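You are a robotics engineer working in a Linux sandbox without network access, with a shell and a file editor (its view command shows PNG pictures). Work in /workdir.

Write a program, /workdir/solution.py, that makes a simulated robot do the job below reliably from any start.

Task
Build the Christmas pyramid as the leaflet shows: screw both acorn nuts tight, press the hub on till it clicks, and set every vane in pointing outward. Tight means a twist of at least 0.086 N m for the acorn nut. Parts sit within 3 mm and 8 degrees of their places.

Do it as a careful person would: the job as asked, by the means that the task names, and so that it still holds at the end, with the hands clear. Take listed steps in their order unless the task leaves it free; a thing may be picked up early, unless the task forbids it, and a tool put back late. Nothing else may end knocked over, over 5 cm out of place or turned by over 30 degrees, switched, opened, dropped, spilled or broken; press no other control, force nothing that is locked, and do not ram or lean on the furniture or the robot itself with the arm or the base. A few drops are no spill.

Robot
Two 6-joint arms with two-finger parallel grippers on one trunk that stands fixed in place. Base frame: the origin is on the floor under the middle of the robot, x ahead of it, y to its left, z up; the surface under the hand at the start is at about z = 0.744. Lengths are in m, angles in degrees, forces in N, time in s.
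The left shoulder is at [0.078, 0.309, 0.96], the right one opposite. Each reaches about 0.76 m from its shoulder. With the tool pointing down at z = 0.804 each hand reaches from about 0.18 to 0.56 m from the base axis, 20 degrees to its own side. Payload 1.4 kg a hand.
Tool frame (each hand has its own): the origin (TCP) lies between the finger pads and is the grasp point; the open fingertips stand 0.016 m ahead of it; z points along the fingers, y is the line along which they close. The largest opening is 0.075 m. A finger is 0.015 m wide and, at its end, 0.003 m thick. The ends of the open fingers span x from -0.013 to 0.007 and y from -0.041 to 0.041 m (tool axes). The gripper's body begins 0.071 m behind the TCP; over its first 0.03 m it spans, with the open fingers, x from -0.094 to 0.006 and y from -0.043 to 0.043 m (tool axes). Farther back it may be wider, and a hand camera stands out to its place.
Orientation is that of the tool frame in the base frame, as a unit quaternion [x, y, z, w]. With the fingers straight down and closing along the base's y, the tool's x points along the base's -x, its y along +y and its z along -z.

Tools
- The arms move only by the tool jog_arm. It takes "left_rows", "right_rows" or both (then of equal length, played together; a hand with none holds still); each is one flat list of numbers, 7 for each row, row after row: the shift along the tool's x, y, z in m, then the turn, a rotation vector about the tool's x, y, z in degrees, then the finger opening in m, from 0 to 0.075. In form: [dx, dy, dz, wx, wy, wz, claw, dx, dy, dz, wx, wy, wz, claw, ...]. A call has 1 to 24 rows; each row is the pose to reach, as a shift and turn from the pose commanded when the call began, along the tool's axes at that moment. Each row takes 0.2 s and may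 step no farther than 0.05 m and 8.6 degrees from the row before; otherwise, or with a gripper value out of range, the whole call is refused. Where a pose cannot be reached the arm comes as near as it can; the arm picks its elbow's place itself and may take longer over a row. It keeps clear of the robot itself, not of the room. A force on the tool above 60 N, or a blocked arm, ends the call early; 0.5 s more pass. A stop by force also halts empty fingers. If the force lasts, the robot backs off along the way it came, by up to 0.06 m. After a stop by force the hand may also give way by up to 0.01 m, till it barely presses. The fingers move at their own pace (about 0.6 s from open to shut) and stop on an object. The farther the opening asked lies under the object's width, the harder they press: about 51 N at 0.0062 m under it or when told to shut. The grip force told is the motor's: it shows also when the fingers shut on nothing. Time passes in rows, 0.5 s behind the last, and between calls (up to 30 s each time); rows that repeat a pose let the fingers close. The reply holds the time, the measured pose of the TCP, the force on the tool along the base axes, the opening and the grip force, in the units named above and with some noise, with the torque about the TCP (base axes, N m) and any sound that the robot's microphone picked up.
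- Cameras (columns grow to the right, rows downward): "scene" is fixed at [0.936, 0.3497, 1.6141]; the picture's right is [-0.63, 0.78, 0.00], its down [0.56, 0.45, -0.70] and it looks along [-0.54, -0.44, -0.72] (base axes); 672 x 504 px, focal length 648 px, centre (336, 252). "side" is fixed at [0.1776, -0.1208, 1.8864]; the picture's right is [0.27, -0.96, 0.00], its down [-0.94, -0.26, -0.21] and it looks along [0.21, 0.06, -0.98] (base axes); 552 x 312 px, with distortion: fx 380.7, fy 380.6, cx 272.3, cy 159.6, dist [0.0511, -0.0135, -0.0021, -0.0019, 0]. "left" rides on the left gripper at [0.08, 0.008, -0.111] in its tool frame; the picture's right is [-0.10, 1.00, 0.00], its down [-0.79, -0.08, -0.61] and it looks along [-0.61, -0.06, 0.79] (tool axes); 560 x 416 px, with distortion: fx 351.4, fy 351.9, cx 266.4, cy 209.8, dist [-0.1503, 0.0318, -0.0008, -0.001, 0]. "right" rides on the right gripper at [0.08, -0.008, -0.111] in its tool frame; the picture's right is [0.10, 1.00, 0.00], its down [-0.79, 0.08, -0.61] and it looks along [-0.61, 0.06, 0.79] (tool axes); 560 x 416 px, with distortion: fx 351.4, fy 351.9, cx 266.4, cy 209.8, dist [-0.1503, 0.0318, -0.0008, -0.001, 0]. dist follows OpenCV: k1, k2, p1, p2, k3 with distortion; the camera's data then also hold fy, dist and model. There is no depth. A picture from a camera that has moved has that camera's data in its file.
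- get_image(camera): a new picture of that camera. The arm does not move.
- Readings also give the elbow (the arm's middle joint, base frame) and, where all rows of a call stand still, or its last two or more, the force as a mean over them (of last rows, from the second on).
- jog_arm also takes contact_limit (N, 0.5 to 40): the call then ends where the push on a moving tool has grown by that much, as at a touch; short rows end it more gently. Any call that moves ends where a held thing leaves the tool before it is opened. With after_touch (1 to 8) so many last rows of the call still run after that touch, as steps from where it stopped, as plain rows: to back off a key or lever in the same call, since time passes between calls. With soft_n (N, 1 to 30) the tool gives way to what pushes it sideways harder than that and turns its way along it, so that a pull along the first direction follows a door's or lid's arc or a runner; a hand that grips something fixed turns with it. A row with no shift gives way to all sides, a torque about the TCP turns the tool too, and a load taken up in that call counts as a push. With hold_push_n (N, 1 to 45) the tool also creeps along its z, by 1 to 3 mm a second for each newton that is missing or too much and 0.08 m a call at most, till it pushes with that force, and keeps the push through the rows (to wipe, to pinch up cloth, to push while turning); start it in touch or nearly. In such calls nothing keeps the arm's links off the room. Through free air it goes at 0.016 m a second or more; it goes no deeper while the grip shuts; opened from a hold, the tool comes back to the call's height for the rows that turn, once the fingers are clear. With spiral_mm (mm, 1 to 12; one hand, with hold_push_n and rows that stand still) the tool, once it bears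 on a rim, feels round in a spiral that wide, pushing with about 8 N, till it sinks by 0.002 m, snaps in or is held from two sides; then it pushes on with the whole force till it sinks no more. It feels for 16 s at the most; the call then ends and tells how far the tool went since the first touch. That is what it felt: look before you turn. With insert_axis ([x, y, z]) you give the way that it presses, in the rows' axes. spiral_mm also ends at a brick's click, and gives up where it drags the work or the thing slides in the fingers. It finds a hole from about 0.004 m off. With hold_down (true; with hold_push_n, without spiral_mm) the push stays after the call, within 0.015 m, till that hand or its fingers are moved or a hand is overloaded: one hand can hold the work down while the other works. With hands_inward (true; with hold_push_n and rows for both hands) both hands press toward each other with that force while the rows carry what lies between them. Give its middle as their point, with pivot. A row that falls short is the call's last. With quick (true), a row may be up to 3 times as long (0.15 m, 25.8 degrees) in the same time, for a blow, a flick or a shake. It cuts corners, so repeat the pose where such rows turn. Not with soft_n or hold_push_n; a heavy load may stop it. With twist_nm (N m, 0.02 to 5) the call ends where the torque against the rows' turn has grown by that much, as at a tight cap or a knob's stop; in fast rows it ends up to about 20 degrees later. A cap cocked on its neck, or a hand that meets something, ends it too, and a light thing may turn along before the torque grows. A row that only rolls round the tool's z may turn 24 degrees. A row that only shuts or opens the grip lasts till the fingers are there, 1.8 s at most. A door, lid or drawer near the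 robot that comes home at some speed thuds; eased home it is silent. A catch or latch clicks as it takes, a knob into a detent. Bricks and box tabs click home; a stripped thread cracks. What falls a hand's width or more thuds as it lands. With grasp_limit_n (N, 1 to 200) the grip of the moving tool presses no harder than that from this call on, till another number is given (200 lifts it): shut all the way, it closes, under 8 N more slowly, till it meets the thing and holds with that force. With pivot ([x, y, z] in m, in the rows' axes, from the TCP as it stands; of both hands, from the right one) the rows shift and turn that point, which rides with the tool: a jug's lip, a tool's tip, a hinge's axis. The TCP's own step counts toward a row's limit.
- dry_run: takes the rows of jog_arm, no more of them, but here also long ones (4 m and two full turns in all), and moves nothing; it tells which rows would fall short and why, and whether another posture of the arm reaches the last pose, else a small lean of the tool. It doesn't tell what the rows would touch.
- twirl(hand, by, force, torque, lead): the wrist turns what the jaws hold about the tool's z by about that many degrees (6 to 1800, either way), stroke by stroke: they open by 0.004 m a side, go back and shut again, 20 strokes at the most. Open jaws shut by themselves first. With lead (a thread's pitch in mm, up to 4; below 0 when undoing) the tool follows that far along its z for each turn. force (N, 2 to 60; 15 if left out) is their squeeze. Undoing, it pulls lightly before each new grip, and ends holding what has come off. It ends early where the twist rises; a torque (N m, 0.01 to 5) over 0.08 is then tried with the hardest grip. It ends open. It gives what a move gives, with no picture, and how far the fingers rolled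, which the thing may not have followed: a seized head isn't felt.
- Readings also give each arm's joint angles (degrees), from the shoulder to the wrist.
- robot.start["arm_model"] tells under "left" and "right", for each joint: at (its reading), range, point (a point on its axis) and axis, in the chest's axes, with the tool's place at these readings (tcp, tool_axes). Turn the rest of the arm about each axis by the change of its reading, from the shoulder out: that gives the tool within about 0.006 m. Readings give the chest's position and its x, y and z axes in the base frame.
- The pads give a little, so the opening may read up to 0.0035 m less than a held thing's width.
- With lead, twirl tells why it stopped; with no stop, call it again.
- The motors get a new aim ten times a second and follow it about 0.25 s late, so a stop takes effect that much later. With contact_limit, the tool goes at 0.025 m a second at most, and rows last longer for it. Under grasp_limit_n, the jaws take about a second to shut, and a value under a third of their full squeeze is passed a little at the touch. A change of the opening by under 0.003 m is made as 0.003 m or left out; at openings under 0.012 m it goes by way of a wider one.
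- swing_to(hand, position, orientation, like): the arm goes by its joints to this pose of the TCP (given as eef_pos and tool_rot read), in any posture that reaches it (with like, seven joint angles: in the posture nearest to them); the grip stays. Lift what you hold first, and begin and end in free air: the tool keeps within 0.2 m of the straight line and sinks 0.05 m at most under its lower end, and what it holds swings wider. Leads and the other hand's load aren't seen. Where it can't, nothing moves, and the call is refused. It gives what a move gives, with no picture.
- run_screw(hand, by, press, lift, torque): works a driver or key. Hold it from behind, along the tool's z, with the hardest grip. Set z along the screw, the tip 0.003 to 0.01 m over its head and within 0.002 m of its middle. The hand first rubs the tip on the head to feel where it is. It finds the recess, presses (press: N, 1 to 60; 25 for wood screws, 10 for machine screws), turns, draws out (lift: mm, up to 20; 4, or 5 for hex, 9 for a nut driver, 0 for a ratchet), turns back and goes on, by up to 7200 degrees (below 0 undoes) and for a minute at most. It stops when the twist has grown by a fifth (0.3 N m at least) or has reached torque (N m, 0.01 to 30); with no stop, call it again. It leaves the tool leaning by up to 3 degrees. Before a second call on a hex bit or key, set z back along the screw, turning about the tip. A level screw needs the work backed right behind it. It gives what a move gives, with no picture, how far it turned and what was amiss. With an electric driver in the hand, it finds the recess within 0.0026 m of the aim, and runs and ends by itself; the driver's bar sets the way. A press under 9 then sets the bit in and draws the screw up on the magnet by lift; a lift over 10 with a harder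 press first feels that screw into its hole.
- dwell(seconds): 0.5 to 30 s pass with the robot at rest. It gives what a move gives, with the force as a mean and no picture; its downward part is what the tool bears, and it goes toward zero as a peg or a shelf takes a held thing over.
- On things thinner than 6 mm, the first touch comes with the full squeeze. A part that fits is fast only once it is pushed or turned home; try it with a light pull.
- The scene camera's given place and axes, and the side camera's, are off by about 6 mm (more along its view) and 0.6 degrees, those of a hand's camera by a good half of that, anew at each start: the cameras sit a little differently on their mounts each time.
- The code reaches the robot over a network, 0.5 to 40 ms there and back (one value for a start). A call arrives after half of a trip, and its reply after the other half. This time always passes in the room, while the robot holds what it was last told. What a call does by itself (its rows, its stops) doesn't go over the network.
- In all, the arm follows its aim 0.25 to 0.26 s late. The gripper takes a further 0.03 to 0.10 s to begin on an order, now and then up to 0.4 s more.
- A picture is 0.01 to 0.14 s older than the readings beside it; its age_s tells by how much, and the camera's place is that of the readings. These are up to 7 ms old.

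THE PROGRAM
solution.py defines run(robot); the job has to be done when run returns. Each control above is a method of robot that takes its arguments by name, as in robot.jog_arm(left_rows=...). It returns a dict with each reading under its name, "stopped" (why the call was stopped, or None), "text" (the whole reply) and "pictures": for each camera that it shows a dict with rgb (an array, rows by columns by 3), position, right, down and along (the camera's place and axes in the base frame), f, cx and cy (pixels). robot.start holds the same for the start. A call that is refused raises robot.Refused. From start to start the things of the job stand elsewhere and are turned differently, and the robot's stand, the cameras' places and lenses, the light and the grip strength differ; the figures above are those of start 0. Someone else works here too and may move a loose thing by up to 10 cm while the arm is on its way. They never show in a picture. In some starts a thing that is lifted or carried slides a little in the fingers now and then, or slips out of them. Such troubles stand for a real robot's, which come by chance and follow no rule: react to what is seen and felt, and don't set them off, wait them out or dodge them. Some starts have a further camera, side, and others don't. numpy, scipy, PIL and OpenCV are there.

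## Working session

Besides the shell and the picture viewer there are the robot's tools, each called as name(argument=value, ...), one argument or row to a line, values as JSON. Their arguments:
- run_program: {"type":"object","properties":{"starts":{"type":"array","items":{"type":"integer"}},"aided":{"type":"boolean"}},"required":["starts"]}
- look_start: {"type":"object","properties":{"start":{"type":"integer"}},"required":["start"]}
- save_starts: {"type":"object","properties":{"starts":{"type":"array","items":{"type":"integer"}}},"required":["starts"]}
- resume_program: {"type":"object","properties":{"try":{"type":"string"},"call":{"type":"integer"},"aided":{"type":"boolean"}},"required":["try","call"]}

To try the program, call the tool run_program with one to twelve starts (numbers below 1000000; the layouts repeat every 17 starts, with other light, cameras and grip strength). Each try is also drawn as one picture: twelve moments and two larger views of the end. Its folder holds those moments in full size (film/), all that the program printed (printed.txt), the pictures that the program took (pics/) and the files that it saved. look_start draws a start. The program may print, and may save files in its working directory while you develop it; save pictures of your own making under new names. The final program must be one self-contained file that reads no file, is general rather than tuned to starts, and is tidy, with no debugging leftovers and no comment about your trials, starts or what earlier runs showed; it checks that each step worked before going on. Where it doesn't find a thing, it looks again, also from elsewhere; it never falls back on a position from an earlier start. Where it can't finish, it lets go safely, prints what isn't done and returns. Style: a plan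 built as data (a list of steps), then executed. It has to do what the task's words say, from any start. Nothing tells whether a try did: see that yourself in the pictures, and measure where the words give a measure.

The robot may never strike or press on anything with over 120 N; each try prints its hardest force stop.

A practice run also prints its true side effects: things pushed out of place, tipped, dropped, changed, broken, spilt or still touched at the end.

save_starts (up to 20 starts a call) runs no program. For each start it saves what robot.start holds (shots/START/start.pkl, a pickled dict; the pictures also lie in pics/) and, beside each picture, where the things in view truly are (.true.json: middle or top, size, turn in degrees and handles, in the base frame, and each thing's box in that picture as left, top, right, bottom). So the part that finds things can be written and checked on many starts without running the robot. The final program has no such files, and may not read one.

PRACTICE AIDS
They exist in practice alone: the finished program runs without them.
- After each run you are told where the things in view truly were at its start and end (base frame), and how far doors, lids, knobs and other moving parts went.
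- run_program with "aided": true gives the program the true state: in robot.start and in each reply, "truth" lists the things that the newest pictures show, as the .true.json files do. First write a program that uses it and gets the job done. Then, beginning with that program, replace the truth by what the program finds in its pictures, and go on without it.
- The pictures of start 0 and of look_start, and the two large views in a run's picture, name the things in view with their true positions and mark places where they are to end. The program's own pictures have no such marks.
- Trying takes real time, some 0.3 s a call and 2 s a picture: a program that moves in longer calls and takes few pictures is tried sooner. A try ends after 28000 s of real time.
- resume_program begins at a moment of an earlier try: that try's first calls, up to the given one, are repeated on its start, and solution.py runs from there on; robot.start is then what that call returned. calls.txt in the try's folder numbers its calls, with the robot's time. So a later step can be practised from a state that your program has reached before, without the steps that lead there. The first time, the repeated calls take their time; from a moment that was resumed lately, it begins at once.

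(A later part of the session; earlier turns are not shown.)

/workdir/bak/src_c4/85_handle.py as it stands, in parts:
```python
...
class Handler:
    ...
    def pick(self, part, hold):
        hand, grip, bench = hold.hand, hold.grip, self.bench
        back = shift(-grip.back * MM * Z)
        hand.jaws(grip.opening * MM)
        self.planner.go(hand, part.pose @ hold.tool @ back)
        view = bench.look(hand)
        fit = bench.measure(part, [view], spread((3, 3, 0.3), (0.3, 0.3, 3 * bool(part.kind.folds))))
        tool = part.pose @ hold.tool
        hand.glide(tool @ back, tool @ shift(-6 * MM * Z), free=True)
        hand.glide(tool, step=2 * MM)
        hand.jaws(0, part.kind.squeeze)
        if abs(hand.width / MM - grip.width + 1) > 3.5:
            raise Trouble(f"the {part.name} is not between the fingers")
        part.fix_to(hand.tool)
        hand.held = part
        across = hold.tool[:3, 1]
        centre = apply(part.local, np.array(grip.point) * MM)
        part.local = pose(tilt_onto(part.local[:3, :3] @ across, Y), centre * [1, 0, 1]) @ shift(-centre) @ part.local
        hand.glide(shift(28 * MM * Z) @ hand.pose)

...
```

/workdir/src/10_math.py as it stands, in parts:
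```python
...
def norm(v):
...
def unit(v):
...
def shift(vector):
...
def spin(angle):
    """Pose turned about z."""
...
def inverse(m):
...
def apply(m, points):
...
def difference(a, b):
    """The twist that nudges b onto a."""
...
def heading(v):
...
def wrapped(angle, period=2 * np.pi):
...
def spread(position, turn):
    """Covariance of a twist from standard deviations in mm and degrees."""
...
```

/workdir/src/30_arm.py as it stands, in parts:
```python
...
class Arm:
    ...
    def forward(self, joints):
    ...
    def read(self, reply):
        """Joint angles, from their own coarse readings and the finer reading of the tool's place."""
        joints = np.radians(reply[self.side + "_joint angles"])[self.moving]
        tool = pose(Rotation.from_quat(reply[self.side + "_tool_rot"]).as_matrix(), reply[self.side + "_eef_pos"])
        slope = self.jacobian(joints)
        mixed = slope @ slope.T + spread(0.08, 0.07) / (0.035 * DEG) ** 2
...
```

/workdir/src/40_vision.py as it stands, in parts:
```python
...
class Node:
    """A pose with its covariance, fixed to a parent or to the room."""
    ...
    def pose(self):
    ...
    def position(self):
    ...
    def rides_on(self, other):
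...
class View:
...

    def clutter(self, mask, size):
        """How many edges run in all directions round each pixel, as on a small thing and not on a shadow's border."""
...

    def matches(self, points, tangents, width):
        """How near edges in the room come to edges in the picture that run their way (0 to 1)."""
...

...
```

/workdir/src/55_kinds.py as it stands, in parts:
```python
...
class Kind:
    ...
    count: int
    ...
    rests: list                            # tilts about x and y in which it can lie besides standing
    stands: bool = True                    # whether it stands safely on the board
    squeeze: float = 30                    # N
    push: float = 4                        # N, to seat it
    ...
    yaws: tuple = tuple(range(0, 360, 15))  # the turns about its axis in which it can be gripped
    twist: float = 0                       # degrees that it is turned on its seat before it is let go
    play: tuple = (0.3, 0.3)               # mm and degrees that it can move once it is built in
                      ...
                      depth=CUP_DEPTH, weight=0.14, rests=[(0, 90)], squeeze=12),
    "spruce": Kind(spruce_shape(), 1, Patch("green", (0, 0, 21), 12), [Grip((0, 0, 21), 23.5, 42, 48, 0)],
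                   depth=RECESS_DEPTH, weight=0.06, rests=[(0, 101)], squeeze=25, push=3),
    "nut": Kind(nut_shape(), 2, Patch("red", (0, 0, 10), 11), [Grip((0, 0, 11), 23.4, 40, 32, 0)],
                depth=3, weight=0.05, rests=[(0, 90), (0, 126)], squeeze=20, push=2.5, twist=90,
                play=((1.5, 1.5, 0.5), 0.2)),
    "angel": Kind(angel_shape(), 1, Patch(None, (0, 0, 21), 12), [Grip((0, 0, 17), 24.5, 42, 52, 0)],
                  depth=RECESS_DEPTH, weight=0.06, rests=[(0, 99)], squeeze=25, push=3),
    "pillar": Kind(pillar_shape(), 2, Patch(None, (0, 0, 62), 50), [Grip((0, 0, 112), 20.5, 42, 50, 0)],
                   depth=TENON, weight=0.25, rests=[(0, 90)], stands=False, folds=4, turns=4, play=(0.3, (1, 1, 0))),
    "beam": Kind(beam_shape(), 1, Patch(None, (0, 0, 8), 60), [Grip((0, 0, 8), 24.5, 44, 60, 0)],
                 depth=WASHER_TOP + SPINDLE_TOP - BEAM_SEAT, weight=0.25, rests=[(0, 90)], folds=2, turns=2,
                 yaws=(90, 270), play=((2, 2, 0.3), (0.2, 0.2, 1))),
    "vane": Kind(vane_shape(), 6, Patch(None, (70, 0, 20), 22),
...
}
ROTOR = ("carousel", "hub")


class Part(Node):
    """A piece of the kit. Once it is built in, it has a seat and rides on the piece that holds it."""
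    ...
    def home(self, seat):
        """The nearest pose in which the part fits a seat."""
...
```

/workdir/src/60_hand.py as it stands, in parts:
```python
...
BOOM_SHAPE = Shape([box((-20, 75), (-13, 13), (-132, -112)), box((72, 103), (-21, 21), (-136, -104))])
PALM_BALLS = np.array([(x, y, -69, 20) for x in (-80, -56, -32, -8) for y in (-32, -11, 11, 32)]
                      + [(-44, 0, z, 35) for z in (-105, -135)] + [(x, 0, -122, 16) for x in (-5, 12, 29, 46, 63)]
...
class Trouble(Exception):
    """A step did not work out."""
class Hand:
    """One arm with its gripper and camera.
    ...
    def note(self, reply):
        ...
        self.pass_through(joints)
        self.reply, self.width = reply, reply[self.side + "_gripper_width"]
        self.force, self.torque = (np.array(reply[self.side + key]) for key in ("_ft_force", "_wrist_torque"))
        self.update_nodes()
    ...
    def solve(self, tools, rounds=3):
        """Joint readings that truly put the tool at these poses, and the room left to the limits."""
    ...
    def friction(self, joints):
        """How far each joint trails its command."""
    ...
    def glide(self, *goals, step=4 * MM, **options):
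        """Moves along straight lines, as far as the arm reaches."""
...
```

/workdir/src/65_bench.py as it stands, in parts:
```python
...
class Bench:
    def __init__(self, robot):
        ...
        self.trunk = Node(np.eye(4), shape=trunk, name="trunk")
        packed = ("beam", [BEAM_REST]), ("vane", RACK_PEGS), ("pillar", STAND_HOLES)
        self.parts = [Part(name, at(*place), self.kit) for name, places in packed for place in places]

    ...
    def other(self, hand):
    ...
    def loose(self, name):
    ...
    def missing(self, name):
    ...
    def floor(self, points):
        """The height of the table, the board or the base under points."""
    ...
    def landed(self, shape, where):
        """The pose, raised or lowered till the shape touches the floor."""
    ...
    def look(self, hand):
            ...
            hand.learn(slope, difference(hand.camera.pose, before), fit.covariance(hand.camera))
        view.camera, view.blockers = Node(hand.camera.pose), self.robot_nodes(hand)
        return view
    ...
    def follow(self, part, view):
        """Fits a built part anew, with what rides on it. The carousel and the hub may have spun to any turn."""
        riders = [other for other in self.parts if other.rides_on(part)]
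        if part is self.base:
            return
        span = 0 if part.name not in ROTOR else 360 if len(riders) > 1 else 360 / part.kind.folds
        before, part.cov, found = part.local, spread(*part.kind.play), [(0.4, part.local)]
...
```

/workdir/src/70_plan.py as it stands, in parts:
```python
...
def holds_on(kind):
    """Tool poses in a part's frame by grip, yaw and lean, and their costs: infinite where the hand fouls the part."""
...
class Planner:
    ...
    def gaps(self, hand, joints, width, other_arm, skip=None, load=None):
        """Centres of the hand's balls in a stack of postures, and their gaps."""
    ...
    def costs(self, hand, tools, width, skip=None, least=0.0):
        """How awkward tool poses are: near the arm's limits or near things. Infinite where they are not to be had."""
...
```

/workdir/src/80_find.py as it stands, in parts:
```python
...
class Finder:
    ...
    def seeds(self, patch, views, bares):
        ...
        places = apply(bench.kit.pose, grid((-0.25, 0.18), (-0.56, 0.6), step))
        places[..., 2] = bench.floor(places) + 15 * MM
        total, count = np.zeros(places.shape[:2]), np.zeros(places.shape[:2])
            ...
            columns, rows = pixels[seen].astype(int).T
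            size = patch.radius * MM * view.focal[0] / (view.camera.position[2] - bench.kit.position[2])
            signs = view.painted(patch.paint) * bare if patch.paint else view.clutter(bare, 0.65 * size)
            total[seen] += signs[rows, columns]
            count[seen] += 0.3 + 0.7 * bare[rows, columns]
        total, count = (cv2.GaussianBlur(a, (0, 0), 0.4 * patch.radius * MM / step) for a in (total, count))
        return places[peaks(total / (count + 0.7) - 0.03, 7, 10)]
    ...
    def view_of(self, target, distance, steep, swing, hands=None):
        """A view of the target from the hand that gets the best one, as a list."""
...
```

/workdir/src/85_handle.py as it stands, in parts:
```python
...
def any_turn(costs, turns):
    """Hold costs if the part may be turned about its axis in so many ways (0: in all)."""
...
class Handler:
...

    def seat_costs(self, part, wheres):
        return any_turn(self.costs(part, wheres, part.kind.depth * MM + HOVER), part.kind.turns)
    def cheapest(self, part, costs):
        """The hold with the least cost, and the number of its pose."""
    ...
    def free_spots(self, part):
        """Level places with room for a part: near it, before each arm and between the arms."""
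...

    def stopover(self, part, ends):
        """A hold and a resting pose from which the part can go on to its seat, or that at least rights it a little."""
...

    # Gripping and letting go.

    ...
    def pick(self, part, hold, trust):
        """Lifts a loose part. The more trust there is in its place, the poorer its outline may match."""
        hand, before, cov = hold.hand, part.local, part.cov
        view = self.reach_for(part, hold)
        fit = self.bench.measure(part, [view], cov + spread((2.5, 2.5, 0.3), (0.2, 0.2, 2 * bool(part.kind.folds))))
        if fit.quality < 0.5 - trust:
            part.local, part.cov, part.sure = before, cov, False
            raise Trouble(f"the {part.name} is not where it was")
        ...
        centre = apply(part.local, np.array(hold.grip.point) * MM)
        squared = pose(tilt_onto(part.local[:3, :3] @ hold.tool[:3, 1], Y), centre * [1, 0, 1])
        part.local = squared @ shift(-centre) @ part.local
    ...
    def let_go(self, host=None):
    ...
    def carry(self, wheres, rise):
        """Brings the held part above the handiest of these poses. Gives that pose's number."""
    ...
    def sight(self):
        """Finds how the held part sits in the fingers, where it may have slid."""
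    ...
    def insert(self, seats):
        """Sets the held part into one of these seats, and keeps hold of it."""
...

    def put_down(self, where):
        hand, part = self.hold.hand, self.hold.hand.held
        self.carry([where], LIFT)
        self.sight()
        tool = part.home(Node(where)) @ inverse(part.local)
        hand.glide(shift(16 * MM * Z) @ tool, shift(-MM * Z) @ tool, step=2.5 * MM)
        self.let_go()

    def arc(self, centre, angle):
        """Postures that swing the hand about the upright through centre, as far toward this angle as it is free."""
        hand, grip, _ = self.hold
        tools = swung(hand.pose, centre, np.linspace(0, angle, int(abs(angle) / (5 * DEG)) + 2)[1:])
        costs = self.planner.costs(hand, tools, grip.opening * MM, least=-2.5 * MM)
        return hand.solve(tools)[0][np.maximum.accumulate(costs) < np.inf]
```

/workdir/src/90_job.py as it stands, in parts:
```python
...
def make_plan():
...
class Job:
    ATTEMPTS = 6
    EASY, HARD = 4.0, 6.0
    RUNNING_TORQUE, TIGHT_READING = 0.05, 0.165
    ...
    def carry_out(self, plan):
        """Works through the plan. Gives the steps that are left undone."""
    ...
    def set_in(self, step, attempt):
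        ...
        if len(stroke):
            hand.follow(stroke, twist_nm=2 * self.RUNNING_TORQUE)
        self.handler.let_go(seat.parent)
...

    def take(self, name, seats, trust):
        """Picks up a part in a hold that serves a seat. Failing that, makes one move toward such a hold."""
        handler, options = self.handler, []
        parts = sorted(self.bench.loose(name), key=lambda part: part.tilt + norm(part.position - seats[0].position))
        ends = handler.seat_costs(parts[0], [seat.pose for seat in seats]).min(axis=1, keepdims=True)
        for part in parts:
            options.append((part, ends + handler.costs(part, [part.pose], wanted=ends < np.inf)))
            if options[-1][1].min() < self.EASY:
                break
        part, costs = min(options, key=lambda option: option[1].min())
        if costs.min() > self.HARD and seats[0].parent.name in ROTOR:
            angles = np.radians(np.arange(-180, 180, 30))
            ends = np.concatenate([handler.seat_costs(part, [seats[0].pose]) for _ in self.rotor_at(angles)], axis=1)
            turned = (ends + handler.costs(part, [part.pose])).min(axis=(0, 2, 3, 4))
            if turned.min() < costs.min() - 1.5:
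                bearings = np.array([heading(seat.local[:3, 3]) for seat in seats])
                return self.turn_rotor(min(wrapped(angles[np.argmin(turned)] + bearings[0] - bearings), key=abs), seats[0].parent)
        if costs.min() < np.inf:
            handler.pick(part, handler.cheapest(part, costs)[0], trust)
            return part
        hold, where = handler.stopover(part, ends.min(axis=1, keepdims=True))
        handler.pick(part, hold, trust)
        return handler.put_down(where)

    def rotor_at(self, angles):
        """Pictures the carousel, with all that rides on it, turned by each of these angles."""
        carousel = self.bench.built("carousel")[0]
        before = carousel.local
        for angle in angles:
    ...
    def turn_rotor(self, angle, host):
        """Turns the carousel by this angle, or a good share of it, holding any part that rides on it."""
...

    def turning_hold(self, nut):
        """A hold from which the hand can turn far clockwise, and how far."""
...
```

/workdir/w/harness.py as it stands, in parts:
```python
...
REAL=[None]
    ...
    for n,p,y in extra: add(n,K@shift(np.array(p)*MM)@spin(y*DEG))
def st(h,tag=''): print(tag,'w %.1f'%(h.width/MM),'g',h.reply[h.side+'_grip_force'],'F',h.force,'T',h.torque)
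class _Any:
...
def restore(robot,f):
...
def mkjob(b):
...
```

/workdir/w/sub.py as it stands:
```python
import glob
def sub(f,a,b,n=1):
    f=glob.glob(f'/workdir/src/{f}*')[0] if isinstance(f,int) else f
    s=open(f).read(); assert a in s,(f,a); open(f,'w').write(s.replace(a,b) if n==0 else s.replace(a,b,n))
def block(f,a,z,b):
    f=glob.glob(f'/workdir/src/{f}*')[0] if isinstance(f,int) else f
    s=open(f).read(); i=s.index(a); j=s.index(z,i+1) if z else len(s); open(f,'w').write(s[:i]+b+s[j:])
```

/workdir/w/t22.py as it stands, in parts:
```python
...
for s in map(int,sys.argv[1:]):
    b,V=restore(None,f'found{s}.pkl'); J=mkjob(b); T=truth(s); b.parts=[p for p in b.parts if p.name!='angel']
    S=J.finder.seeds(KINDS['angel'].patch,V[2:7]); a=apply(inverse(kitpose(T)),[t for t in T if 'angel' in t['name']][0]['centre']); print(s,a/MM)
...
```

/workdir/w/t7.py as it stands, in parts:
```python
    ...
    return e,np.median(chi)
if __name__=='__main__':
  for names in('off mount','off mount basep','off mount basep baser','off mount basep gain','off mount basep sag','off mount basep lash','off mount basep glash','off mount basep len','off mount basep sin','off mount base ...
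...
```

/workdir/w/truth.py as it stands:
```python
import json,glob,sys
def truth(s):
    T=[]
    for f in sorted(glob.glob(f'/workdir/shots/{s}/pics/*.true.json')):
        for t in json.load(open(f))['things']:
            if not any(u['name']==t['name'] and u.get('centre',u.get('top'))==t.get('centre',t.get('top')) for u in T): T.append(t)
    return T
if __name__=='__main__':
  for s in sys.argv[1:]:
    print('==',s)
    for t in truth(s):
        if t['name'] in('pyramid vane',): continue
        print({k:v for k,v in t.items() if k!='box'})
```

```bash
cd /workdir/w; python3 - <<'EOF'
from sub import *
block(40,'    def clutter(','    def matches(','''    def ringed(self, mask, radius, level):
        """How fully each pixel is ringed by edges, at a radius measured on the given level."""
        chosen = mask[tuple(self.edge_cell.T)] > 0
        pixels, angles, height = self.edge_pixel[chosen], self.edge_angle[chosen], self.camera.position[2] - level
        maps = np.zeros((self.size[1] // 4 + 1, self.size[0] // 4 + 1, 3))
        if chosen.any():
            rays = self.rays(pixels)
            points = self.camera.position + rays * height / -rays[:, 2:]
            along = np.cross(np.cross(rays, self.rays(pixels + np.c_[-np.sin(angles), np.cos(angles)])), Z)
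            terms = np.c_[np.ones(len(angles)), np.cos(2 * angles), np.sin(2 * angles)] * self.edge_weight[chosen, None] ** 3
            for side in (-radius, radius):
                votes, inside = self.pixels(points + side * unit(np.cross(along, Z)))
                np.add.at(maps, tuple(votes[inside, ::-1].T.astype(int) // 4), terms[inside])
        size = radius * self.focal[0] / height
        maps = cv2.resize(cv2.GaussianBlur(maps, (0, 0), size / 13), None, fx=4, fy=4)
        return (maps[..., 0] - norm(maps[..., 1:])) * size / 50

''')
sub(80,'''            size = patch.radius * MM * view.focal[0] / (view.camera.position[2] - bench.kit.position[2])
''','')
sub(80,'view.clutter(bare, 0.65 * size)','view.ringed(bare, patch.radius * MM, places[..., 2].mean())')
sub(80,'0.4 * patch.radius','0.25 * patch.radius')
sub(80,'bench.floor(places) + 15 * MM','bench.floor(places) + 13 * MM')
EOF
cd ..; export OMP_NUM_THREADS=1 OPENBLAS_NUM_THREADS=1; (python3 w/t21.py 29.0 29.1 29.2 29.3 29.4 29.6 > /tmp/a.txt 2>&1 & python3 w/t21.py 29.7 29.8 29.9 29.10 29.11 29.12 > /tmp/b.txt 2>&1; wait); cat /tmp/a.txt /tmp/b.txt | grep -v "inspect.* 0.[56]"
```

```text
0 7s CAR 0.74/0(0,2mm) HUB 0.81/0 TEA 0.74/0(0,1mm) 0.70/0(0,2mm) 0.69/22(22,2mm) 0.64/26(26,2mm) [3<0.40] SPR 0.51/0(0,1mm) [5<0.22] NUT 0.78/0 0.77/0 ANG 0.79/0(0,1mm) [1<0.00]
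1 5s CAR 0.80/0(0,1mm) HUB 0.81/0 TEA 0.75/0(0,1mm) 0.79/8(0,1mm) 0.73/32(32,1mm) 0.76/0(0,3mm) [3<0.00] SPR 0.70/101(101,1mm) NUT 0.68/0 0.72/0 [1<0.00] ANG 0.76/0(0,1mm) [2<0.00]
2 5s CAR 0.74/0(0,2mm) HUB 0.75/0 TEA 0.65/10(0,2mm) 0.70/0(0,4mm) 0.66/36(36,3mm) 0.59/0(0,1mm) [6<0.34] SPR 0.61/101(101,1mm) NUT 0.66/0 0.67/41 ANG 0.72/0(0,2mm) [1<0.00]
3 4s CAR 0.80/0(0,1mm) HUB 0.85/0 TEA 0.74/0(0,2mm) 0.76/0(0,1mm) 0.75/0(0,1mm) 0.75/4(0,2mm) [1<0.00] SPR 0.68/101(101,1mm) NUT 0.80/0 0.75/0 ANG 0.77/0(0,1mm) [3<0.00]
4 5s CAR 0.85/0(0,1mm) HUB 0.84/0 TEA 0.77/4(0,2mm) 0.81/0(0,1mm) 0.73/0(0,2mm) 0.64/18(21,5mm) [6<0.47] SPR 0.70/0(0,1mm) NUT 0.80/0 0.83/0 ANG 0.81/0(0,1mm) [2<0.00]
6 6s CAR 0.83/0(0,2mm) HUB 0.82/0 TEA 0.75/0(0,2mm) 0.70/0(0,2mm) 0.75/0(0,3mm) 0.70/0(0,2mm) [2<0.00] SPR 0.66/0(0,3mm) NUT 0.79/0 0.73/0 ANG 0.75/99(99,2mm) [2<0.00]
7 8s CAR 0.75/0(0,2mm) HUB 0.84/0 TEA 0.64/0(0,1mm) 0.62/0(0,2mm) 0.62/0(0,0mm) 0.60/0(0,1mm) [6<0.40] SPR 0.52/99(101,2mm) NUT 0.65/0 0.61/0 [2<0.00] ANG!!MISSING [10<0.49]
8 6s CAR 0.76/0(0,4mm) HUB 0.80/23 TEA 0.73/4(0,2mm) 0.63/3(0,2mm) 0.82/0(0,1mm) 0.61/13(29,3mm) [6<0.42] SPR 0.57/0(0,2mm) [1<0.24] NUT 0.64/0 0.61/0 [2<0.00] ANG 0.65/0(0,1mm) [3<0.45]
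9 5s CAR 0.82/0(0,1mm) HUB 0.84/0 TEA 0.63/0(0,1mm) 0.68/0(0,1mm) 0.75/0(0,2mm) 0.81/9(0,3mm) [3<0.44] SPR 0.69/0(0,1mm) NUT 0.75/0 0.79/0 ANG 0.66/98(99,1mm) [3<0.00]
10 5s CAR 0.79/0(0,1mm) HUB 0.83/0 TEA 0.75/0(0,3mm) 0.77/0(0,1mm) 0.68/6(0,2mm) 0.79/8(0,3mm) [6<0.45] SPR 0.68/0(0,1mm) NUT 0.58/130 0.58/127 [5<0.36] ANG 0.67/0(0,1mm) [4<0.51]
11 4s CAR 0.83/0(0,1mm) HUB 0.84/0 TEA 0.69/0(0,1mm) 0.74/0(0,2mm) 0.74/0(0,2mm) 0.75/31(30,2mm) [2<0.00] SPR 0.69/0(0,1mm) NUT 0.78/0 0.82/0 ANG 0.81/0(0,1mm)
12 5s CAR 0.81/0(0,1mm) HUB 0.85/0 TEA 0.83/0(0,2mm) 0.80/0(0,1mm) 0.75/0(0,1mm) 0.85/0(0,2mm) [2<0.00] SPR 0.69/0(0,2mm) NUT 0.82/0 0.83/0 ANG 0.78/99(99,1mm) [5<0.00]
```

```bash
cd /workdir; cat > w/mock.py <<'EOF'
from harness import *
class Mock:
    Refused=RuntimeError
    def __init__(s,b): s.b=b; s.q={h.side:h.joints for h in b.hands}; s.c={h.side:h.command for h in b.hands}; s.w={h.side:h.width for h in b.hands}; s.t=0; s.turn=0
    def rep(s,stopped=None):
        r=dict(t=s.t,stopped=stopped,text='t: snap')
        for h in s.b.hands:
            T=h.arm.forward(s.q[h.side]); j=np.zeros(7); j[h.arm.moving]=s.q[h.side]/DEG
            r.update({h.side+k:v for k,v in {'_eef_pos':T[:3,3],'_tool_rot':Rotation.from_matrix(T[:3,:3]).as_quat(),'_joint angles':j,'_gripper_width':s.w[h.side],'_ft_force':[0,0,0],'_wrist_torque':[0,0,.2],'_grip_force':0}.items()})
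        return r
    def jog_arm(s,**k):
        for h in s.b.hands:
            if h.side+'_rows' in k:
                R=np.array(k[h.side+'_rows']).reshape(-1,7); s.t+=.5+.2*len(R); Ts=s.c[h.side]@pose(rot(R[:,3:6]*DEG),R[:,:3]); q,room=h.arm.solve(Ts)
                if room.min()<0: print('   MOCK unreachable',q[room.argmin()]/DEG)
                s.c[h.side]=Ts[-1]; e=q[-1]-s.q[h.side]
                if not s.pressing: 
                    for qq in q: e=qq-s.q[h.side]; s.q[h.side]=qq-np.clip(e,-h.friction(qq),h.friction(qq))
                s.w[h.side]=R[-1,6] or s.J.handler.hold.grip.width*MM-MM
                if 'twist_nm' in k:
                    s.turn+=len(R)*7.8
                    if s.turn>2300: s.turn=0; return s.rep('torque')
        return s.rep()
    pressing=False
    def swing_to(s,hand,position,orientation): s.c[hand]=pose(Rotation.from_quat(orientation).as_matrix(),position); return s.rep()
    def get_image(s,camera): return s.rep()
    def dwell(s,seconds): s.t+=seconds; return s.rep()
P0=Hand.press
def pr(h,*a,**k): REAL[0].pressing=True; r=P0(h,*a,**k); REAL[0].pressing=False; return r
Hand.press=pr
Bench.look=lambda s,h:s.robot.get_image(camera=h.side)
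Bench.measure=lambda *a,**k:types.SimpleNamespace(quality=.8,count=100)
Bench.follow=lambda *a:1
def insp(s,p):
    t=apply(p.pose,np.array(p.kind.patch.point)*MM); v=[v for sw in(-40,40) for v in s.view_of(t,.21+1.2*p.shape.radius,50,sw)]; p.sure=True
    if not p.kind.folds: p.local=p.local@spin(heading(p.local[2,:3]))
    if len(v)<2: print('  few views',p.name)
    return v
Finder.inspect=insp
C0=Handler.cheapest; out=[]
def ch(s,p,c):
    i=np.unravel_index(np.argmin(c),c.shape); out.append('%s%s:%s%d/%.1f'%({'stopover':'STOP-','turn_rotor':'TURN-','turning_hold':'span%d-'%(15*i[1])}.get(sys._getframe(1).f_code.co_name,''),p.name[:3],'LR'[i[0]],LEANS[i[4]],c.min())); return C0(s,p,c)
Handler.cheapest=ch
def main(s):
    b,V=restore(None,f'found{s}.pkl'); J=mkjob(b); M=REAL[0]=Mock(b); M.J=J; t=time.process_time(); out.clear(); b.robot.n=0
    plan=[st for st in make_plan() if not b.missing(st.name)]
    und=J.carry_out(plan); print(s,'UNDONE %d'%len(und) if und else 'ok','cpu %.0f t %.0f calls %d'%(time.process_time()-t,M.t,b.robot.n),' '.join(out),flush=True)
if __name__=='__main__':
    for s in sys.argv[1:]: main(s)
EOF
cd w; python3 -c "
from sub import *
sub(80,'0.03, 7, 10)]','0.03, 7, 14)]')"; cd ..; export OMP_NUM_THREADS=1 OPENBLAS_NUM_THREADS=1; timeout 500 python3 w/mock.py 0
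```

```text
0 ok cpu 18 t 1197 calls 615 car:R-21/1.1 spr:R-21/2.1 TURN-spr:R-7/1.3 ang:L-35/2.2 tea:R0/1.2 tea:R0/1.3 tea:R-28/3.1 tea:L0/1.8 pil:R42/1.7 pil:L28/1.0 bea:R-21/1.2 nut:R14/0.9 span195-nut:R0/4.1 nut:L28/1.2 span195-nut:R7/4.4 hub:R14/1.0 van:R-7/2.1 van:R0/3.4 van:R14/2.4 van:R7/3.4 TURN-van:L35/1.1 van:R-7/2.0 TURN-van:R21/1.0 van:R-7/2.0
```

```bash
cd /workdir; export OMP_NUM_THREADS=1 OPENBLAS_NUM_THREADS=1; (timeout 550 python3 w/mock.py 1 2 3 4 6 > /tmp/a.txt 2>&1 & timeout 550 python3 w/mock.py 7 8 9 10 11 12 > /tmp/b.txt 2>&1; wait); cat /tmp/a.txt /tmp/b.txt | uniq -c
```

```text
      1 1 ok cpu 24 t 1316 calls 655 car:L-28/1.4 STOP-spr:L84/9.5 TURN-car:R21/1.4 spr:R-49/4.6 TURN-car:R28/2.0 ang:L-14/1.9 tea:R0/1.2 tea:R21/2.1 tea:L-28/2.3 tea:L0/1.6 pil:L35/1.3 pil:L14/0.8 bea:R-14/1.2 nut:L21/1.2 span135-nut:R35/6.0 nut:R35/1.9 span195-nut:R7/4.5 hub:R14/1.2 van:R21/2.6 van:R21/2.9 van:R28/3.5 TURN-hub:L49/1.3 van:R21/3.6 van:R21/5.5 TURN-van:R35/1.4 van:R14/4.4
      6 set in spruce: the spruce cannot be taken where it lies
      1 2 UNDONE 21 cpu 13 t 95 calls 46 car:L-14/0.8
      1 3 ok cpu 22 t 1278 calls 639 car:L-14/0.9 STOP-spr:L98/10.3 TURN-car:R14/1.4 spr:L-49/5.6 ang:L-14/1.9 tea:R0/1.3 tea:R14/1.8 tea:L0/1.6 tea:L-7/1.6 pil:L21/0.9 pil:L14/0.8 bea:R14/1.1 nut:L14/1.2 span195-nut:L7/5.0 nut:L28/1.6 span195-nut:R7/4.1 hub:L-21/2.1 van:R21/2.7 van:R-7/3.1 van:R21/2.8 van:R21/3.8 TURN-van:L28/1.0 van:R-7/3.2 TURN-van:L28/1.0 van:R-7/3.2
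      1 4 ok cpu 18 t 1204 calls 613 car:L42/3.5 spr:L49/2.9 TURN-car:R28/1.5 ang:L49/2.5 tea:R-7/1.8 tea:R21/2.8 tea:L28/2.9 tea:L-14/1.7 pil:L49/1.8 pil:L28/1.0 bea:R-21/1.4 nut:R14/1.3 span150-nut:R35/5.7 nut:L28/1.7 span135-nut:R42/6.6 hub:R21/1.2 van:R28/2.9 van:R28/3.0 TURN-hub:R42/1.0 van:R28/3.9 van:R35/4.5 TURN-van:R42/2.1 van:R28/3.7 van:R35/5.8
      6 set in angel: the angel cannot be taken where it lies
      1 6 UNDONE 20 cpu 11 t 125 calls 59 car:L-35/2.5 spr:L-35/1.6
      1 set in nut: the nut is not seen in its seat
      1 7 ok cpu 18 t 1237 calls 635 car:R-35/1.5 STOP-spr:L-98/8.2 TURN-car:R-14/1.3 spr:R-49/3.6 tea:R0/1.2 tea:R35/3.1 tea:R0/1.2 tea:L21/2.1 pil:R49/1.9 pil:L35/1.2 bea:R-21/1.1 nut:L35/2.0 nut:R14/0.9 span195-nut:R7/4.2 nut:L35/2.3 span195-nut:R7/5.2 hub:R14/1.1 van:R-7/2.4 van:R14/3.5 van:R21/2.7 van:R21/3.1 TURN-van:R28/1.2 van:R-7/2.3 TURN-van:R28/1.0 van:R-7/2.3
      1 set in nut: the nut is not seen in its seat
      1 8 ok cpu 19 t 1341 calls 690 car:L42/3.5 spr:L49/1.9 TURN-spr:L49/1.1 TURN-car:R28/1.5 ang:L49/2.8 tea:R21/2.2 tea:L42/3.6 tea:L28/2.6 tea:L-14/1.9 pil:L49/1.8 pil:L35/1.3 bea:R35/1.8 nut:L35/1.4 nut:R28/1.2 span150-nut:R35/5.9 nut:L35/1.7 span105-nut:L49/7.5 hub:R28/1.2 van:R28/2.9 van:R42/4.5 van:R42/4.5 TURN-van:R42/1.5 van:R28/3.7 TURN-van:R42/1.3 van:R28/3.8 TURN-van:R42/1.3 van:R28/4.0
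      1 set in nut: the nut is not seen in its seat
      1 9 ok cpu 22 t 1332 calls 696 car:R42/3.5 TURN-car:R21/1.5 spr:L49/1.9 STOP-ang:L-98/10.1 TURN-spr:R49/1.4 TURN-car:R28/1.5 ang:R-49/5.6 tea:R14/1.7 tea:R21/2.2 tea:R-14/1.7 tea:R28/2.7 pil:R63/2.6 pil:L42/1.5 bea:R-28/1.5 nut:R28/1.3 span135-nut:R28/5.8 nut:L42/2.3 nut:R21/1.0 span120-nut:R35/6.5 hub:R21/1.2 van:R28/2.9 van:R28/3.7 van:R42/5.2 TURN-van:R35/1.2 van:R28/2.9 TURN-van:R28/1.0 van:R28/3.2 TURN-van:R28/1.0 van:R28/2.9
      6 set in vane: the vane cannot be taken where it lies
      1 10 UNDONE 4 cpu 24 t 1088 calls 546 car:L-14/1.0 spr:L-35/1.5 TURN-car:L35/1.7 ang:L-7/1.6 tea:R21/2.2 tea:L-7/1.7 tea:L-21/1.8 tea:L0/1.4 pil:L21/0.9 pil:L21/0.8 bea:L28/1.3 STOP-nut:L112/8.0 nut:L63/2.3 span150-nut:L28/5.7 STOP-nut:L-126/7.8 nut:L63/2.3 span135-nut:R42/6.1 hub:L21/1.3 van:R35/3.2 van:R42/4.7
      6 set in vane: the vane cannot be taken where it lies
      1 11 UNDONE 2 cpu 23 t 1050 calls 527 car:L-14/0.9 spr:L-35/1.5 ang:L-35/2.2 tea:R0/1.3 tea:L-7/1.6 tea:L0/1.9 tea:L0/1.7 pil:L21/0.9 pil:L14/0.8 bea:R14/1.2 nut:L14/1.2 span180-nut:L7/5.5 nut:L21/1.2 span195-nut:R7/4.4 hub:R14/1.6 van:R21/2.8 van:R21/3.3 van:R28/4.1 TURN-van:R35/1.4 van:R14/6.3
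      6 set in beam: there is no room to put the beam down
      1 12 UNDONE 13 cpu 11 t 396 calls 205 car:L-14/0.8 spr:L-14/1.4 STOP-ang:L84/9.4 TURN-car:L21/1.5 ang:L-49/4.0 tea:L-14/2.1 tea:L0/1.9 tea:L-21/2.1 tea:L-14/1.9 pil:L14/0.8 pil:L7/0.7
```

```bash
cd /workdir; cat > w/t23.py <<'EOF'
from harness import *
def why(J,h,part,where,rise=LIFT,top=6):
    local,c0=holds_on(part.kind); b=J.bench; P=J.planner; out=[]
    for i in np.argwhere(c0<np.inf):
        i=tuple(i); g=part.kind.grips[i[0]]; T=where@local[i]
        if T[2,2]>.1 or abs(T[2,1])>.42: continue
        st=np.array([T,shift(rise*Z)@T,T@at(0,0,-g.back)]); q,room=h.solve(st)
        if room.min()<-25*DEG: continue
        cen,gp=P.gaps(h,q,g.opening*MM,b.other(h).parked_nodes,part); k=np.unravel_index(gp.argmin(),gp.shape)
        out.append((min(room.min()/DEG-2.5,gp.min()/MM),g.point,part.kind.yaws[i[1]],LEANS[i[2]],'room',room/DEG,'gap %.1f'%(gp.min()/MM),tuple(map(int,k)),np.round(q[0]/DEG)))
    for o in sorted(out,key=lambda e:-e[0])[:top]: print('  ',h.side,*o[1:])
if __name__=='__main__':
  for a in sys.argv[1:]:
    s,n=a.split(':'); b,V=restore(None,f'found{s}.pkl'); J=mkjob(b); print(a,b.kit.position,heading(b.kit.pose[:3,0])/DEG)
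    for p in b.loose(n):
        c=J.handler.costs(p,[p.pose]).min(axis=(1,2,3,4)); print(p.position*1000,apply(inverse(b.kit.pose),p.position)/MM,b.kit.pose[:3,:3].T@p.axis,c)
        if c.min()>6:
            for h in b.hands: why(J,h,p,p.pose,top=3)
EOF
python3 w/t23.py 2:spruce 6:angel 1:spruce 10:vane 11:vane 12:beam
```

```text
2:spruce [0.46 0.05 0.75] 0.7923861129151109
[469.11 476.61 756.64] [ 17.79 425.99   2.99] [-0.03  0.98 -0.2 ] [0.56  inf]
6:angel [ 0.54 -0.02  0.76] -6.397561694572329
[612.43 395.88 762.64] [ 26.37 424.93   2.56] [-0.16  0.97 -0.16] [inf inf]
   left (0, 0, 17) 165 98 room [38.59 38.58 39.04] gap -0.7 (0, 24) [-19.  63.  60.  41.  85.  79.]
   left (0, 0, 17) 345 -98 room [26.71 26.72 26.49] gap -0.8 (0, 93) [ -9.  59.  66.  38.  87. -91.]
   left (0, 0, 17) 345 -105 room [29.06 29.07 29.63] gap -0.9 (0, 90) [ -7.  60.  66.  37.  95. -89.]
1:spruce [ 0.45 -0.09  0.75] 2.898654241261698
[521.11 346.36 756.36] [ 95.57 431.61   2.47] [ 0.2   0.96 -0.19] [1.28  inf]
10:vane [0.48 0.01 0.75] -0.42825269032386076
[ 332.04 -163.98  762.13] [-145.  -180.    10.1] [0. 0. 1.] [1.6  0.69]
[ 331.45 -243.98  762.13] [-145.  -260.    10.1] [0. 0. 1.] [ inf 0.72]
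[ 330.85 -323.98  762.13] [-145.  -340.    10.1] [0. 0. 1.] [ inf 0.73]
[ 482.04 -165.1   762.13] [   5.  -180.    10.1] [0. 0. 1.] [ inf 0.83]
[ 481.44 -245.1   762.13] [   5.  -260.    10.1] [0. 0. 1.] [inf 0.8]
[ 480.84 -325.1   762.13] [   5.  -340.    10.1] [0. 0. 1.] [ inf 0.77]
11:vane [ 0.39 -0.01  0.76] -4.598009025818135
[ 233.08 -178.42  769.41] [-145.  -180.    10.1] [0. 0. 1.] [2.34 1.08]
[ 226.67 -258.16  769.41] [-145.  -260.    10.1] [0. 0. 1.] [ inf 1.38]
[ 220.25 -337.9   769.41] [-145.  -340.    10.1] [0. 0. 1.] [ inf 1.44]
[ 382.6  -190.44  769.41] [   5.  -180.    10.1] [0. 0. 1.] [2.67 0.68]
[ 376.18 -270.18  769.41] [   5.  -260.    10.1] [0. 0. 1.] [ inf 0.69]
[ 369.77 -349.93  769.41] [   5.  -340.    10.1] [0. 0. 1.] [ inf 0.69]
12:beam [0.38 0.   0.75] 1.7169078249926795
[217.52  -0.64 762.06] [-159.    0.    8.] [0. 0. 1.] [inf inf]
   left (0, 0, 8) 270 -21 room [23.34 19.08 10.1 ] gap -1.4 (0, 12) [ 70.  54.  79.  65.  96. -14.]
   left (0, 0, 8) 270 -14 room [32.96 28.35 20.73] gap -1.7 (0, 12) [ 69.  47.  89.  55.  94. -15.]
   left (0, 0, 8) 270 -7 room [42.39 37.44 30.64] gap -1.9 (0, 12) [ 68.  41.  98.  46.  92. -17.]
   right (0, 0, 8) 90 35 room [35.32 36.92 33.03] gap -2.7 (0, 3) [ 54.  20. 140.  -7.  69. -33.]
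   right (0, 0, 8) 90 42 room [29.55 30.86 26.16] gap -3.1 (0, 23) [ 52.  20. 145. -18.  64. -32.]
   right (0, 0, 8) 90 28 room [41.59 43.35 40.45] gap -3.5 (0, 3) [ 57.  21. 133.   3.  74. -32.]
```

```bash
cd /workdir/w; python3 - <<'EOF'
from sub import *
sub(60,'for y in (-32, -11, 11, 32)','for y in (-29, -10, 10, 29)')
sub(55,'''    twist: float = 0 ''','''    skews: tuple = ()                      # tilts about x and y that the closing pads may give it
    twist: float = 0 ''')
sub(55,'yaws=(90, 270), ','yaws=(90, 270), skews=((0, -9), (0, 9)), ')
sub(55,'[Grip((0, 0, 21), 23.5, 42, 48, 0)],','\n                   [Grip((0, 0, 21), 23.5, 42, 48, 0), Grip((0, 0, 21), 23.5, 32, 48, 1)],')
sub(55,'[Grip((0, 0, 17), 24.5, 42, 52, 0)],','\n                  [Grip((0, 0, 17), 24.5, 42, 52, 0), Grip((0, 0, 17), 24.5, 33, 52, 1)],')
sub(55,'[Grip((0, 0, 11), 23.4, 40, 32, 0)],','\n                [Grip((0, 0, 11), 23.4, 38, 32, 0), Grip((0, 0, 11), 23.4, 30, 32, 1)],')
sub(55,', \n',',\n',0)
sub(55,'ROTOR = ("carousel", "hub")\n','ROTOR = ("carousel", "hub")\nHOLDERS = {"vane": RACK_PEGS, "pillar": STAND_HOLES}\n')
sub(65,'''        packed = ("beam", [BEAM_REST]), ("vane", RACK_PEGS), ("pillar", STAND_HOLES)
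''','''        packed = [("beam", [BEAM_REST]), *HOLDERS.items()]
''')
sub(65,'''        view.camera, view.blockers = Node(hand.camera.pose)''','''        self.trunk.local = shift(np.mean([each.state[each.FOOT][:3] for each in self.hands], axis=0))
        view.camera, view.blockers = Node(hand.camera.pose)''')
sub(65,'''        riders = [other for other in self.parts if other.rides_on(part)]
        if part is self.base:
            return
''','''        if part not in self.parts:
            return
        riders = [other for other in self.parts if other.rides_on(part)]
''')
sub(85,'''    def seat_costs(''','''    def skewed(self, part):
        """The part's pose, and those that the pads may give it as they close."""
        centre = at(*part.kind.grips[0].point)
        return part.pose @ centre @ pose(rot([np.r_[skew, 0] * DEG for skew in ((0, 0), *part.kind.skews)])) @ inverse(centre)

    def start_costs(self, part, wanted=(True, True)):
        costs = self.costs(part, self.skewed(part), LIFT, wanted)
        costs[:, 1:] += 0.8
        return costs

    def seat_costs(''')
block(85,'    def stopover(','    # Gripping and','''    def resting_places(self, part):
        """Poses in which the part can be put down: in its holder, or else on the board."""
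        bench, kind, yaws = self.bench, part.kind, spin(np.radians(np.arange(0, 360, 30)))
        holes = [bench.kit.pose @ at(*place) for place in HOLDERS.get(part.name, ())]
        holes = [hole for hole in holes if all(norm(other.position - hole[:3, 3]) > 20 * MM for other in bench.parts)]
        turns = [] if holes else list(yaws if kind.turns else yaws[:1])
        if part.tilt > 10 * DEG:
            turns += [yaw @ pose(rot(np.r_[rest, 0] * DEG)) for rest in kind.rests for yaw in yaws]
        return holes + [bench.landed(part.shape, shift(spot) @ turn @ shift(-part.shape.centre))
                        for spot in self.free_spots(part) for turn in turns]

    def stopover(self, part, ends):
        """The hold and resting pose that begin the best way to the seat, with up to three stops on it."""
        wheres = self.resting_places(part)
        if not wheres:
            raise Trouble(f"there is no room to put the {part.name} down")
        there, onward = any_turn(self.costs(part, wheres), part.kind.turns), ends
        for _ in range(3):
            stops = there + 4 + (there + onward).min(axis=(0, 2, 3, 4), keepdims=True)
            onward = np.minimum(ends, stops.min(axis=1, keepdims=True))
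        costs = self.start_costs(part).min(axis=1, keepdims=True) + stops
        if costs.min() == np.inf:
            raise Trouble(f"the {part.name} cannot be taken where it lies")
        hold, index = self.cheapest(part, costs)
        return hold, wheres[index]

''')
sub(55,'''    stands: bool = True                    # whether it stands safely on the board
''','')
sub(55,' stands=False,','',0)
block(85,'        hand, before, cov = hold.hand','        view = self.reach','''        hand, before, cov = hold.hand, part.local, part.cov
        wanted = [(each is hand) & np.all(holds_on(part.kind)[0] == hold.tool, axis=(-2, -1)) for each in self.bench.hands]
        skewed = self.skewed(part)[self.cheapest(part, self.start_costs(part, wanted))[1]]
        across, hold = hold.tool[:3, 1], hold._replace(tool=inverse(part.pose) @ skewed @ hold.tool)
''')
sub(85,'part.local[:3, :3] @ hold.tool[:3, 1], Y','part.local[:3, :3] @ across, Y')
block(85,'    def put_down(','    def arc(','''    def put_down(self, where):
        hand, part, kit = self.hold.hand, self.hold.hand.held, self.bench.kit
        place = Node(inverse(kit.pose) @ where, parent=kit)
        if part.name in HOLDERS and where[2, 2] > 0.99:
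            self.insert([place])
            part.sure = True
        else:
            self.carry([where], LIFT)
            self.sight()
            tool = part.home(place) @ inverse(part.local)
            hand.glide(shift(16 * MM * Z) @ tool, shift(-MM * Z) @ tool, step=2.5 * MM)
        self.let_go()
        part.local, part.cov = part.home(place), spread(1, 1)

''')
block(90,'    def take(self','    def rotor_at','''    def take(self, name, seats, trust):
        """Picks up a part in a hold that serves a seat. Failing that, makes one move toward such a hold."""
        handler, host, starts = self.handler, seats[0].parent, []
        parts = sorted(self.bench.loose(name), key=lambda part: norm(part.position[:2]))
        ends = handler.seat_costs(parts[0], [seat.pose for seat in seats]).min(axis=1, keepdims=True)
        for part in parts:
            starts.append(handler.start_costs(part).min(axis=1, keepdims=True))
            if (starts[-1] + ends).min() < self.EASY:
                break
        starts = np.concatenate(starts, axis=1)
        cost = (starts + ends).min()
        if cost > self.HARD and host.name in ROTOR:
            angles = np.radians(np.arange(-180, 180, 30))
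            ends = np.concatenate([handler.seat_costs(parts[0], [seats[0].pose]) for _ in self.rotor_at(angles)], axis=1)
            bearings = np.array([heading(seat.local[:3, 3]) for seat in seats])
            turns = np.array([min(wrapped(angle + bearings[0] - bearings), key=abs) for angle in angles])
            costs = (starts.min(axis=1, keepdims=True) + ends).min(axis=(0, 2, 3, 4)) + 0.3 * np.abs(turns)
            if costs.min() < cost - 1:
                return self.turn_rotor(turns[np.argmin(costs)], host)
        if cost < np.inf:
            handler.pick(parts[index], hold, trust)
            return parts[index]
        part = parts[handler.cheapest(parts[0], starts)[1]]
        hold, where = handler.stopover(part, ends.min(axis=1, keepdims=True))
        handler.pick(part, hold, trust)
        return handler.put_down(where)

''')
sub(90,'        cost = (starts + ends).min()\n','        cost, (hold, index) = (starts + ends).min(), handler.cheapest(parts[0], starts + ends)\n')
sub(90,'EASY, HARD = 4.0, 6.0','EASY, HARD = 4.0, 5.0')
sub('/workdir/w/mock.py',"    i=np.unravel","    if sys._getframe(1).f_code.co_name=='pick' or c.min()==np.inf: return C0(s,p,c)\n    i=np.unravel")
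sub('/workdir/w/mock.py',"C0=Handler","S0=Part.sits_in\ndef si(p,seat):\n    r=S0(p,seat); d=difference(p.pose,p.home(seat))\n    if not r and norm(d[:3])<.015: print('   miss',p.name,tw(d))\n    return r\nPart.sits_in=si\nC0=Handler")
EOF
cd ..; export OMP_NUM_THREADS=1 OPENBLAS_NUM_THREADS=1; (timeout 550 python3 w/mock.py 1 2 4 6 12 > /tmp/a.txt 2>&1 & timeout 550 python3 w/mock.py 8 9 10 11  > /tmp/b.txt 2>&1; wait); cat /tmp/a.txt /tmp/b.txt | uniq -c
```

```text
      1    miss nut [-2.74 -2.54 -1.29 -0.04 -0.04 -0.  ]
      1 set in nut: the nut is not seen in its seat
      1    miss nut [-2.74 -2.54 -1.29 -0.04 -0.04 -0.  ]
      1 1 ok cpu 35 t 1354 calls 686 car:L-28/1.4 spr:L84/1.3 STOP-spr:L84/9.9 TURN-car:R21/1.4 spr:R-49/3.8 ang:R42/6.2 TURN-car:R28/2.0 ang:L-14/1.9 tea:R0/1.2 tea:R21/2.1 tea:L-28/2.3 tea:L0/1.6 pil:L35/1.3 pil:L14/0.8 bea:R-14/1.2 nut:L-28/1.7 span135-nut:R35/6.1 nut:L35/1.8 nut:R14/0.8 span195-nut:R7/4.5 hub:R14/1.2 van:R21/2.6 van:R21/3.8 van:R28/3.5 TURN-van:R28/1.2 van:R21/2.6 TURN-van:R28/1.0 van:R14/4.4 TURN-van:R28/1.0 van:R14/4.5
      6 set in spruce: the spruce cannot be taken where it lies
      1 2 UNDONE 21 cpu 27 t 95 calls 46 car:L-14/0.8 spr:L98/0.6 spr:L98/0.6 spr:L98/0.6 spr:L98/0.6 spr:L98/0.6 spr:L98/0.6
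      1    miss nut [-0.42  0.39 -2.83  0.12  0.14  0.  ]
      1    miss nut [-2.57 -2.92 -1.86  0.08 -0.01  0.  ]
      1 set in nut: the nut is not seen in its seat
      1    miss nut [-2.57 -2.92 -1.86  0.08 -0.01  0.  ]
      1 4 ok cpu 21 t 1244 calls 648 car:L42/3.5 spr:L49/2.7 TURN-car:R28/1.5 ang:L49/2.5 tea:R-7/1.8 tea:R21/2.3 tea:L28/2.9 tea:L-14/1.7 pil:L49/1.8 pil:L28/1.0 bea:R-21/1.4 nut:R14/1.3 span150-nut:R35/5.7 nut:L28/1.7 nut:R21/1.1 span135-nut:R42/6.5 hub:R21/1.2 van:R28/3.9 van:R28/3.8 TURN-hub:R35/0.7 van:R28/3.3 TURN-van:R35/1.2 van:R28/2.9 TURN-van:R28/1.0 van:R28/2.9 TURN-van:R28/1.0 van:R28/2.9
      6 set in beam: there is no room to put the beam down
      1 6 UNDONE 13 cpu 14 t 429 calls 216 car:L-35/2.5 spr:L-35/1.6 ang:L98/2.8 STOP-ang:L-98/12.0 TURN-spr:L49/1.2 ang:L-49/3.6 tea:R21/2.5 tea:L28/2.7 tea:L14/1.8 tea:L0/1.2 pil:L35/1.2 pil:L35/1.2 bea:L0/0.3 bea:L0/0.3 bea:L0/0.3 bea:L0/0.3 bea:L0/0.3 bea:L0/0.3
      1 12 ok cpu 31 t 1208 calls 625 car:L-14/0.8 spr:L-14/1.4 ang:L84/0.7 STOP-ang:L84/9.9 TURN-car:L21/1.5 ang:L-49/3.6 tea:L-14/2.1 tea:L-21/2.1 tea:L-7/1.7 tea:L-14/1.9 pil:L14/0.8 pil:L7/0.7 bea:L14/2.1 nut:L-7/1.0 span195-nut:L7/4.1 nut:L-21/1.3 span195-nut:R7/4.5 hub:L-14/1.7 van:L0/3.6 van:R21/2.8 van:R21/2.9 TURN-hub:R28/0.6 van:R21/2.9 TURN-van:L21/0.9 van:R-7/4.5 TURN-van:R35/1.3 van:R-7/4.5
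      1 8 ok cpu 20 t 1284 calls 665 car:L42/3.5 spr:L49/1.9 TURN-car:R28/1.5 ang:L49/2.8 tea:R21/2.2 tea:R35/3.4 tea:L28/3.2 tea:L-14/2.0 pil:L49/1.8 pil:L35/1.3 bea:R35/1.8 nut:L35/1.7 span105-nut:R42/7.4 nut:R49/2.8 span135-nut:R35/5.9 hub:R28/1.2 van:R28/3.7 van:R42/3.8 van:R42/4.5 TURN-van:R42/1.5 van:R28/3.8 van:R42/5.2 TURN-van:R42/1.3 van:R28/3.0 van:R42/9.7 TURN-van:R42/1.3 van:R28/4.0
      1    miss nut [-2.44 -2.82 -1.53  0.04 -0.08 -0.  ]
      1 set in nut: the nut is not seen in its seat
      1    miss nut [-2.44 -2.82 -1.53  0.04 -0.08 -0.  ]
      1 9 ok cpu 28 t 1331 calls 690 car:R42/3.5 TURN-car:R-14/1.1 spr:L49/1.9 ang:L-98/0.5 STOP-ang:L-98/10.6 TURN-car:R28/1.7 ang:R-49/5.5 tea:R14/1.7 tea:R21/2.2 tea:R-14/1.7 tea:R28/2.7 pil:R63/2.6 pil:L42/1.5 bea:R-28/1.5 nut:R28/1.3 span135-nut:R28/5.8 nut:L42/2.3 nut:R21/1.0 span120-nut:R35/6.5 hub:R21/1.2 van:R28/3.5 van:R28/3.4 van:R42/4.7 TURN-van:R35/1.2 van:R28/3.0 TURN-van:R28/1.0 van:R28/2.9 TURN-van:R28/1.0 van:R28/2.9
      1 10 ok cpu 38 t 1395 calls 704 car:L-14/1.0 spr:L-14/1.5 ang:L-21/3.4 tea:R21/2.2 tea:L-14/1.9 tea:L0/1.5 tea:L0/1.2 pil:L21/0.9 pil:L21/0.8 bea:L28/1.3 nut:L-126/1.4 STOP-nut:L-126/8.6 nut:L63/2.1 span150-nut:L28/5.7 nut:L112/1.7 STOP-nut:L112/8.8 nut:L63/2.1 span135-nut:R42/6.1 hub:L21/1.3 van:R35/3.2 van:R42/4.7 TURN-hub:R42/1.0 van:R35/3.3 van:R0/0.7 STOP-van:R0/8.8 TURN-van:L35/1.1 van:R35/3.3 van:R0/0.7 STOP-van:R0/8.8 TURN-van:L35/1.1 van:R35/3.3 van:R0/0.7 STOP-van:R0/8.8 TURN-van:L35/1.1 van:R35/3.3
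      1 11 ok cpu 24 t 1198 calls 601 car:L-14/0.9 spr:L-35/1.5 ang:L-35/2.2 tea:R0/1.3 tea:L-7/1.6 tea:L0/1.9 tea:L0/1.7 pil:L21/0.9 pil:L14/0.8 bea:R14/1.1 nut:L14/1.2 span180-nut:L7/5.5 nut:L21/1.2 span195-nut:R7/4.4 hub:R14/1.6 van:R21/2.8 van:R21/3.3 van:R28/4.2 TURN-van:R35/1.2 van:R14/6.5 van:R-7/1.4 STOP-van:R-7/9.0 van:L42/4.3 van:R-7/1.4 STOP-van:R-7/9.0 van:L42/4.3
```

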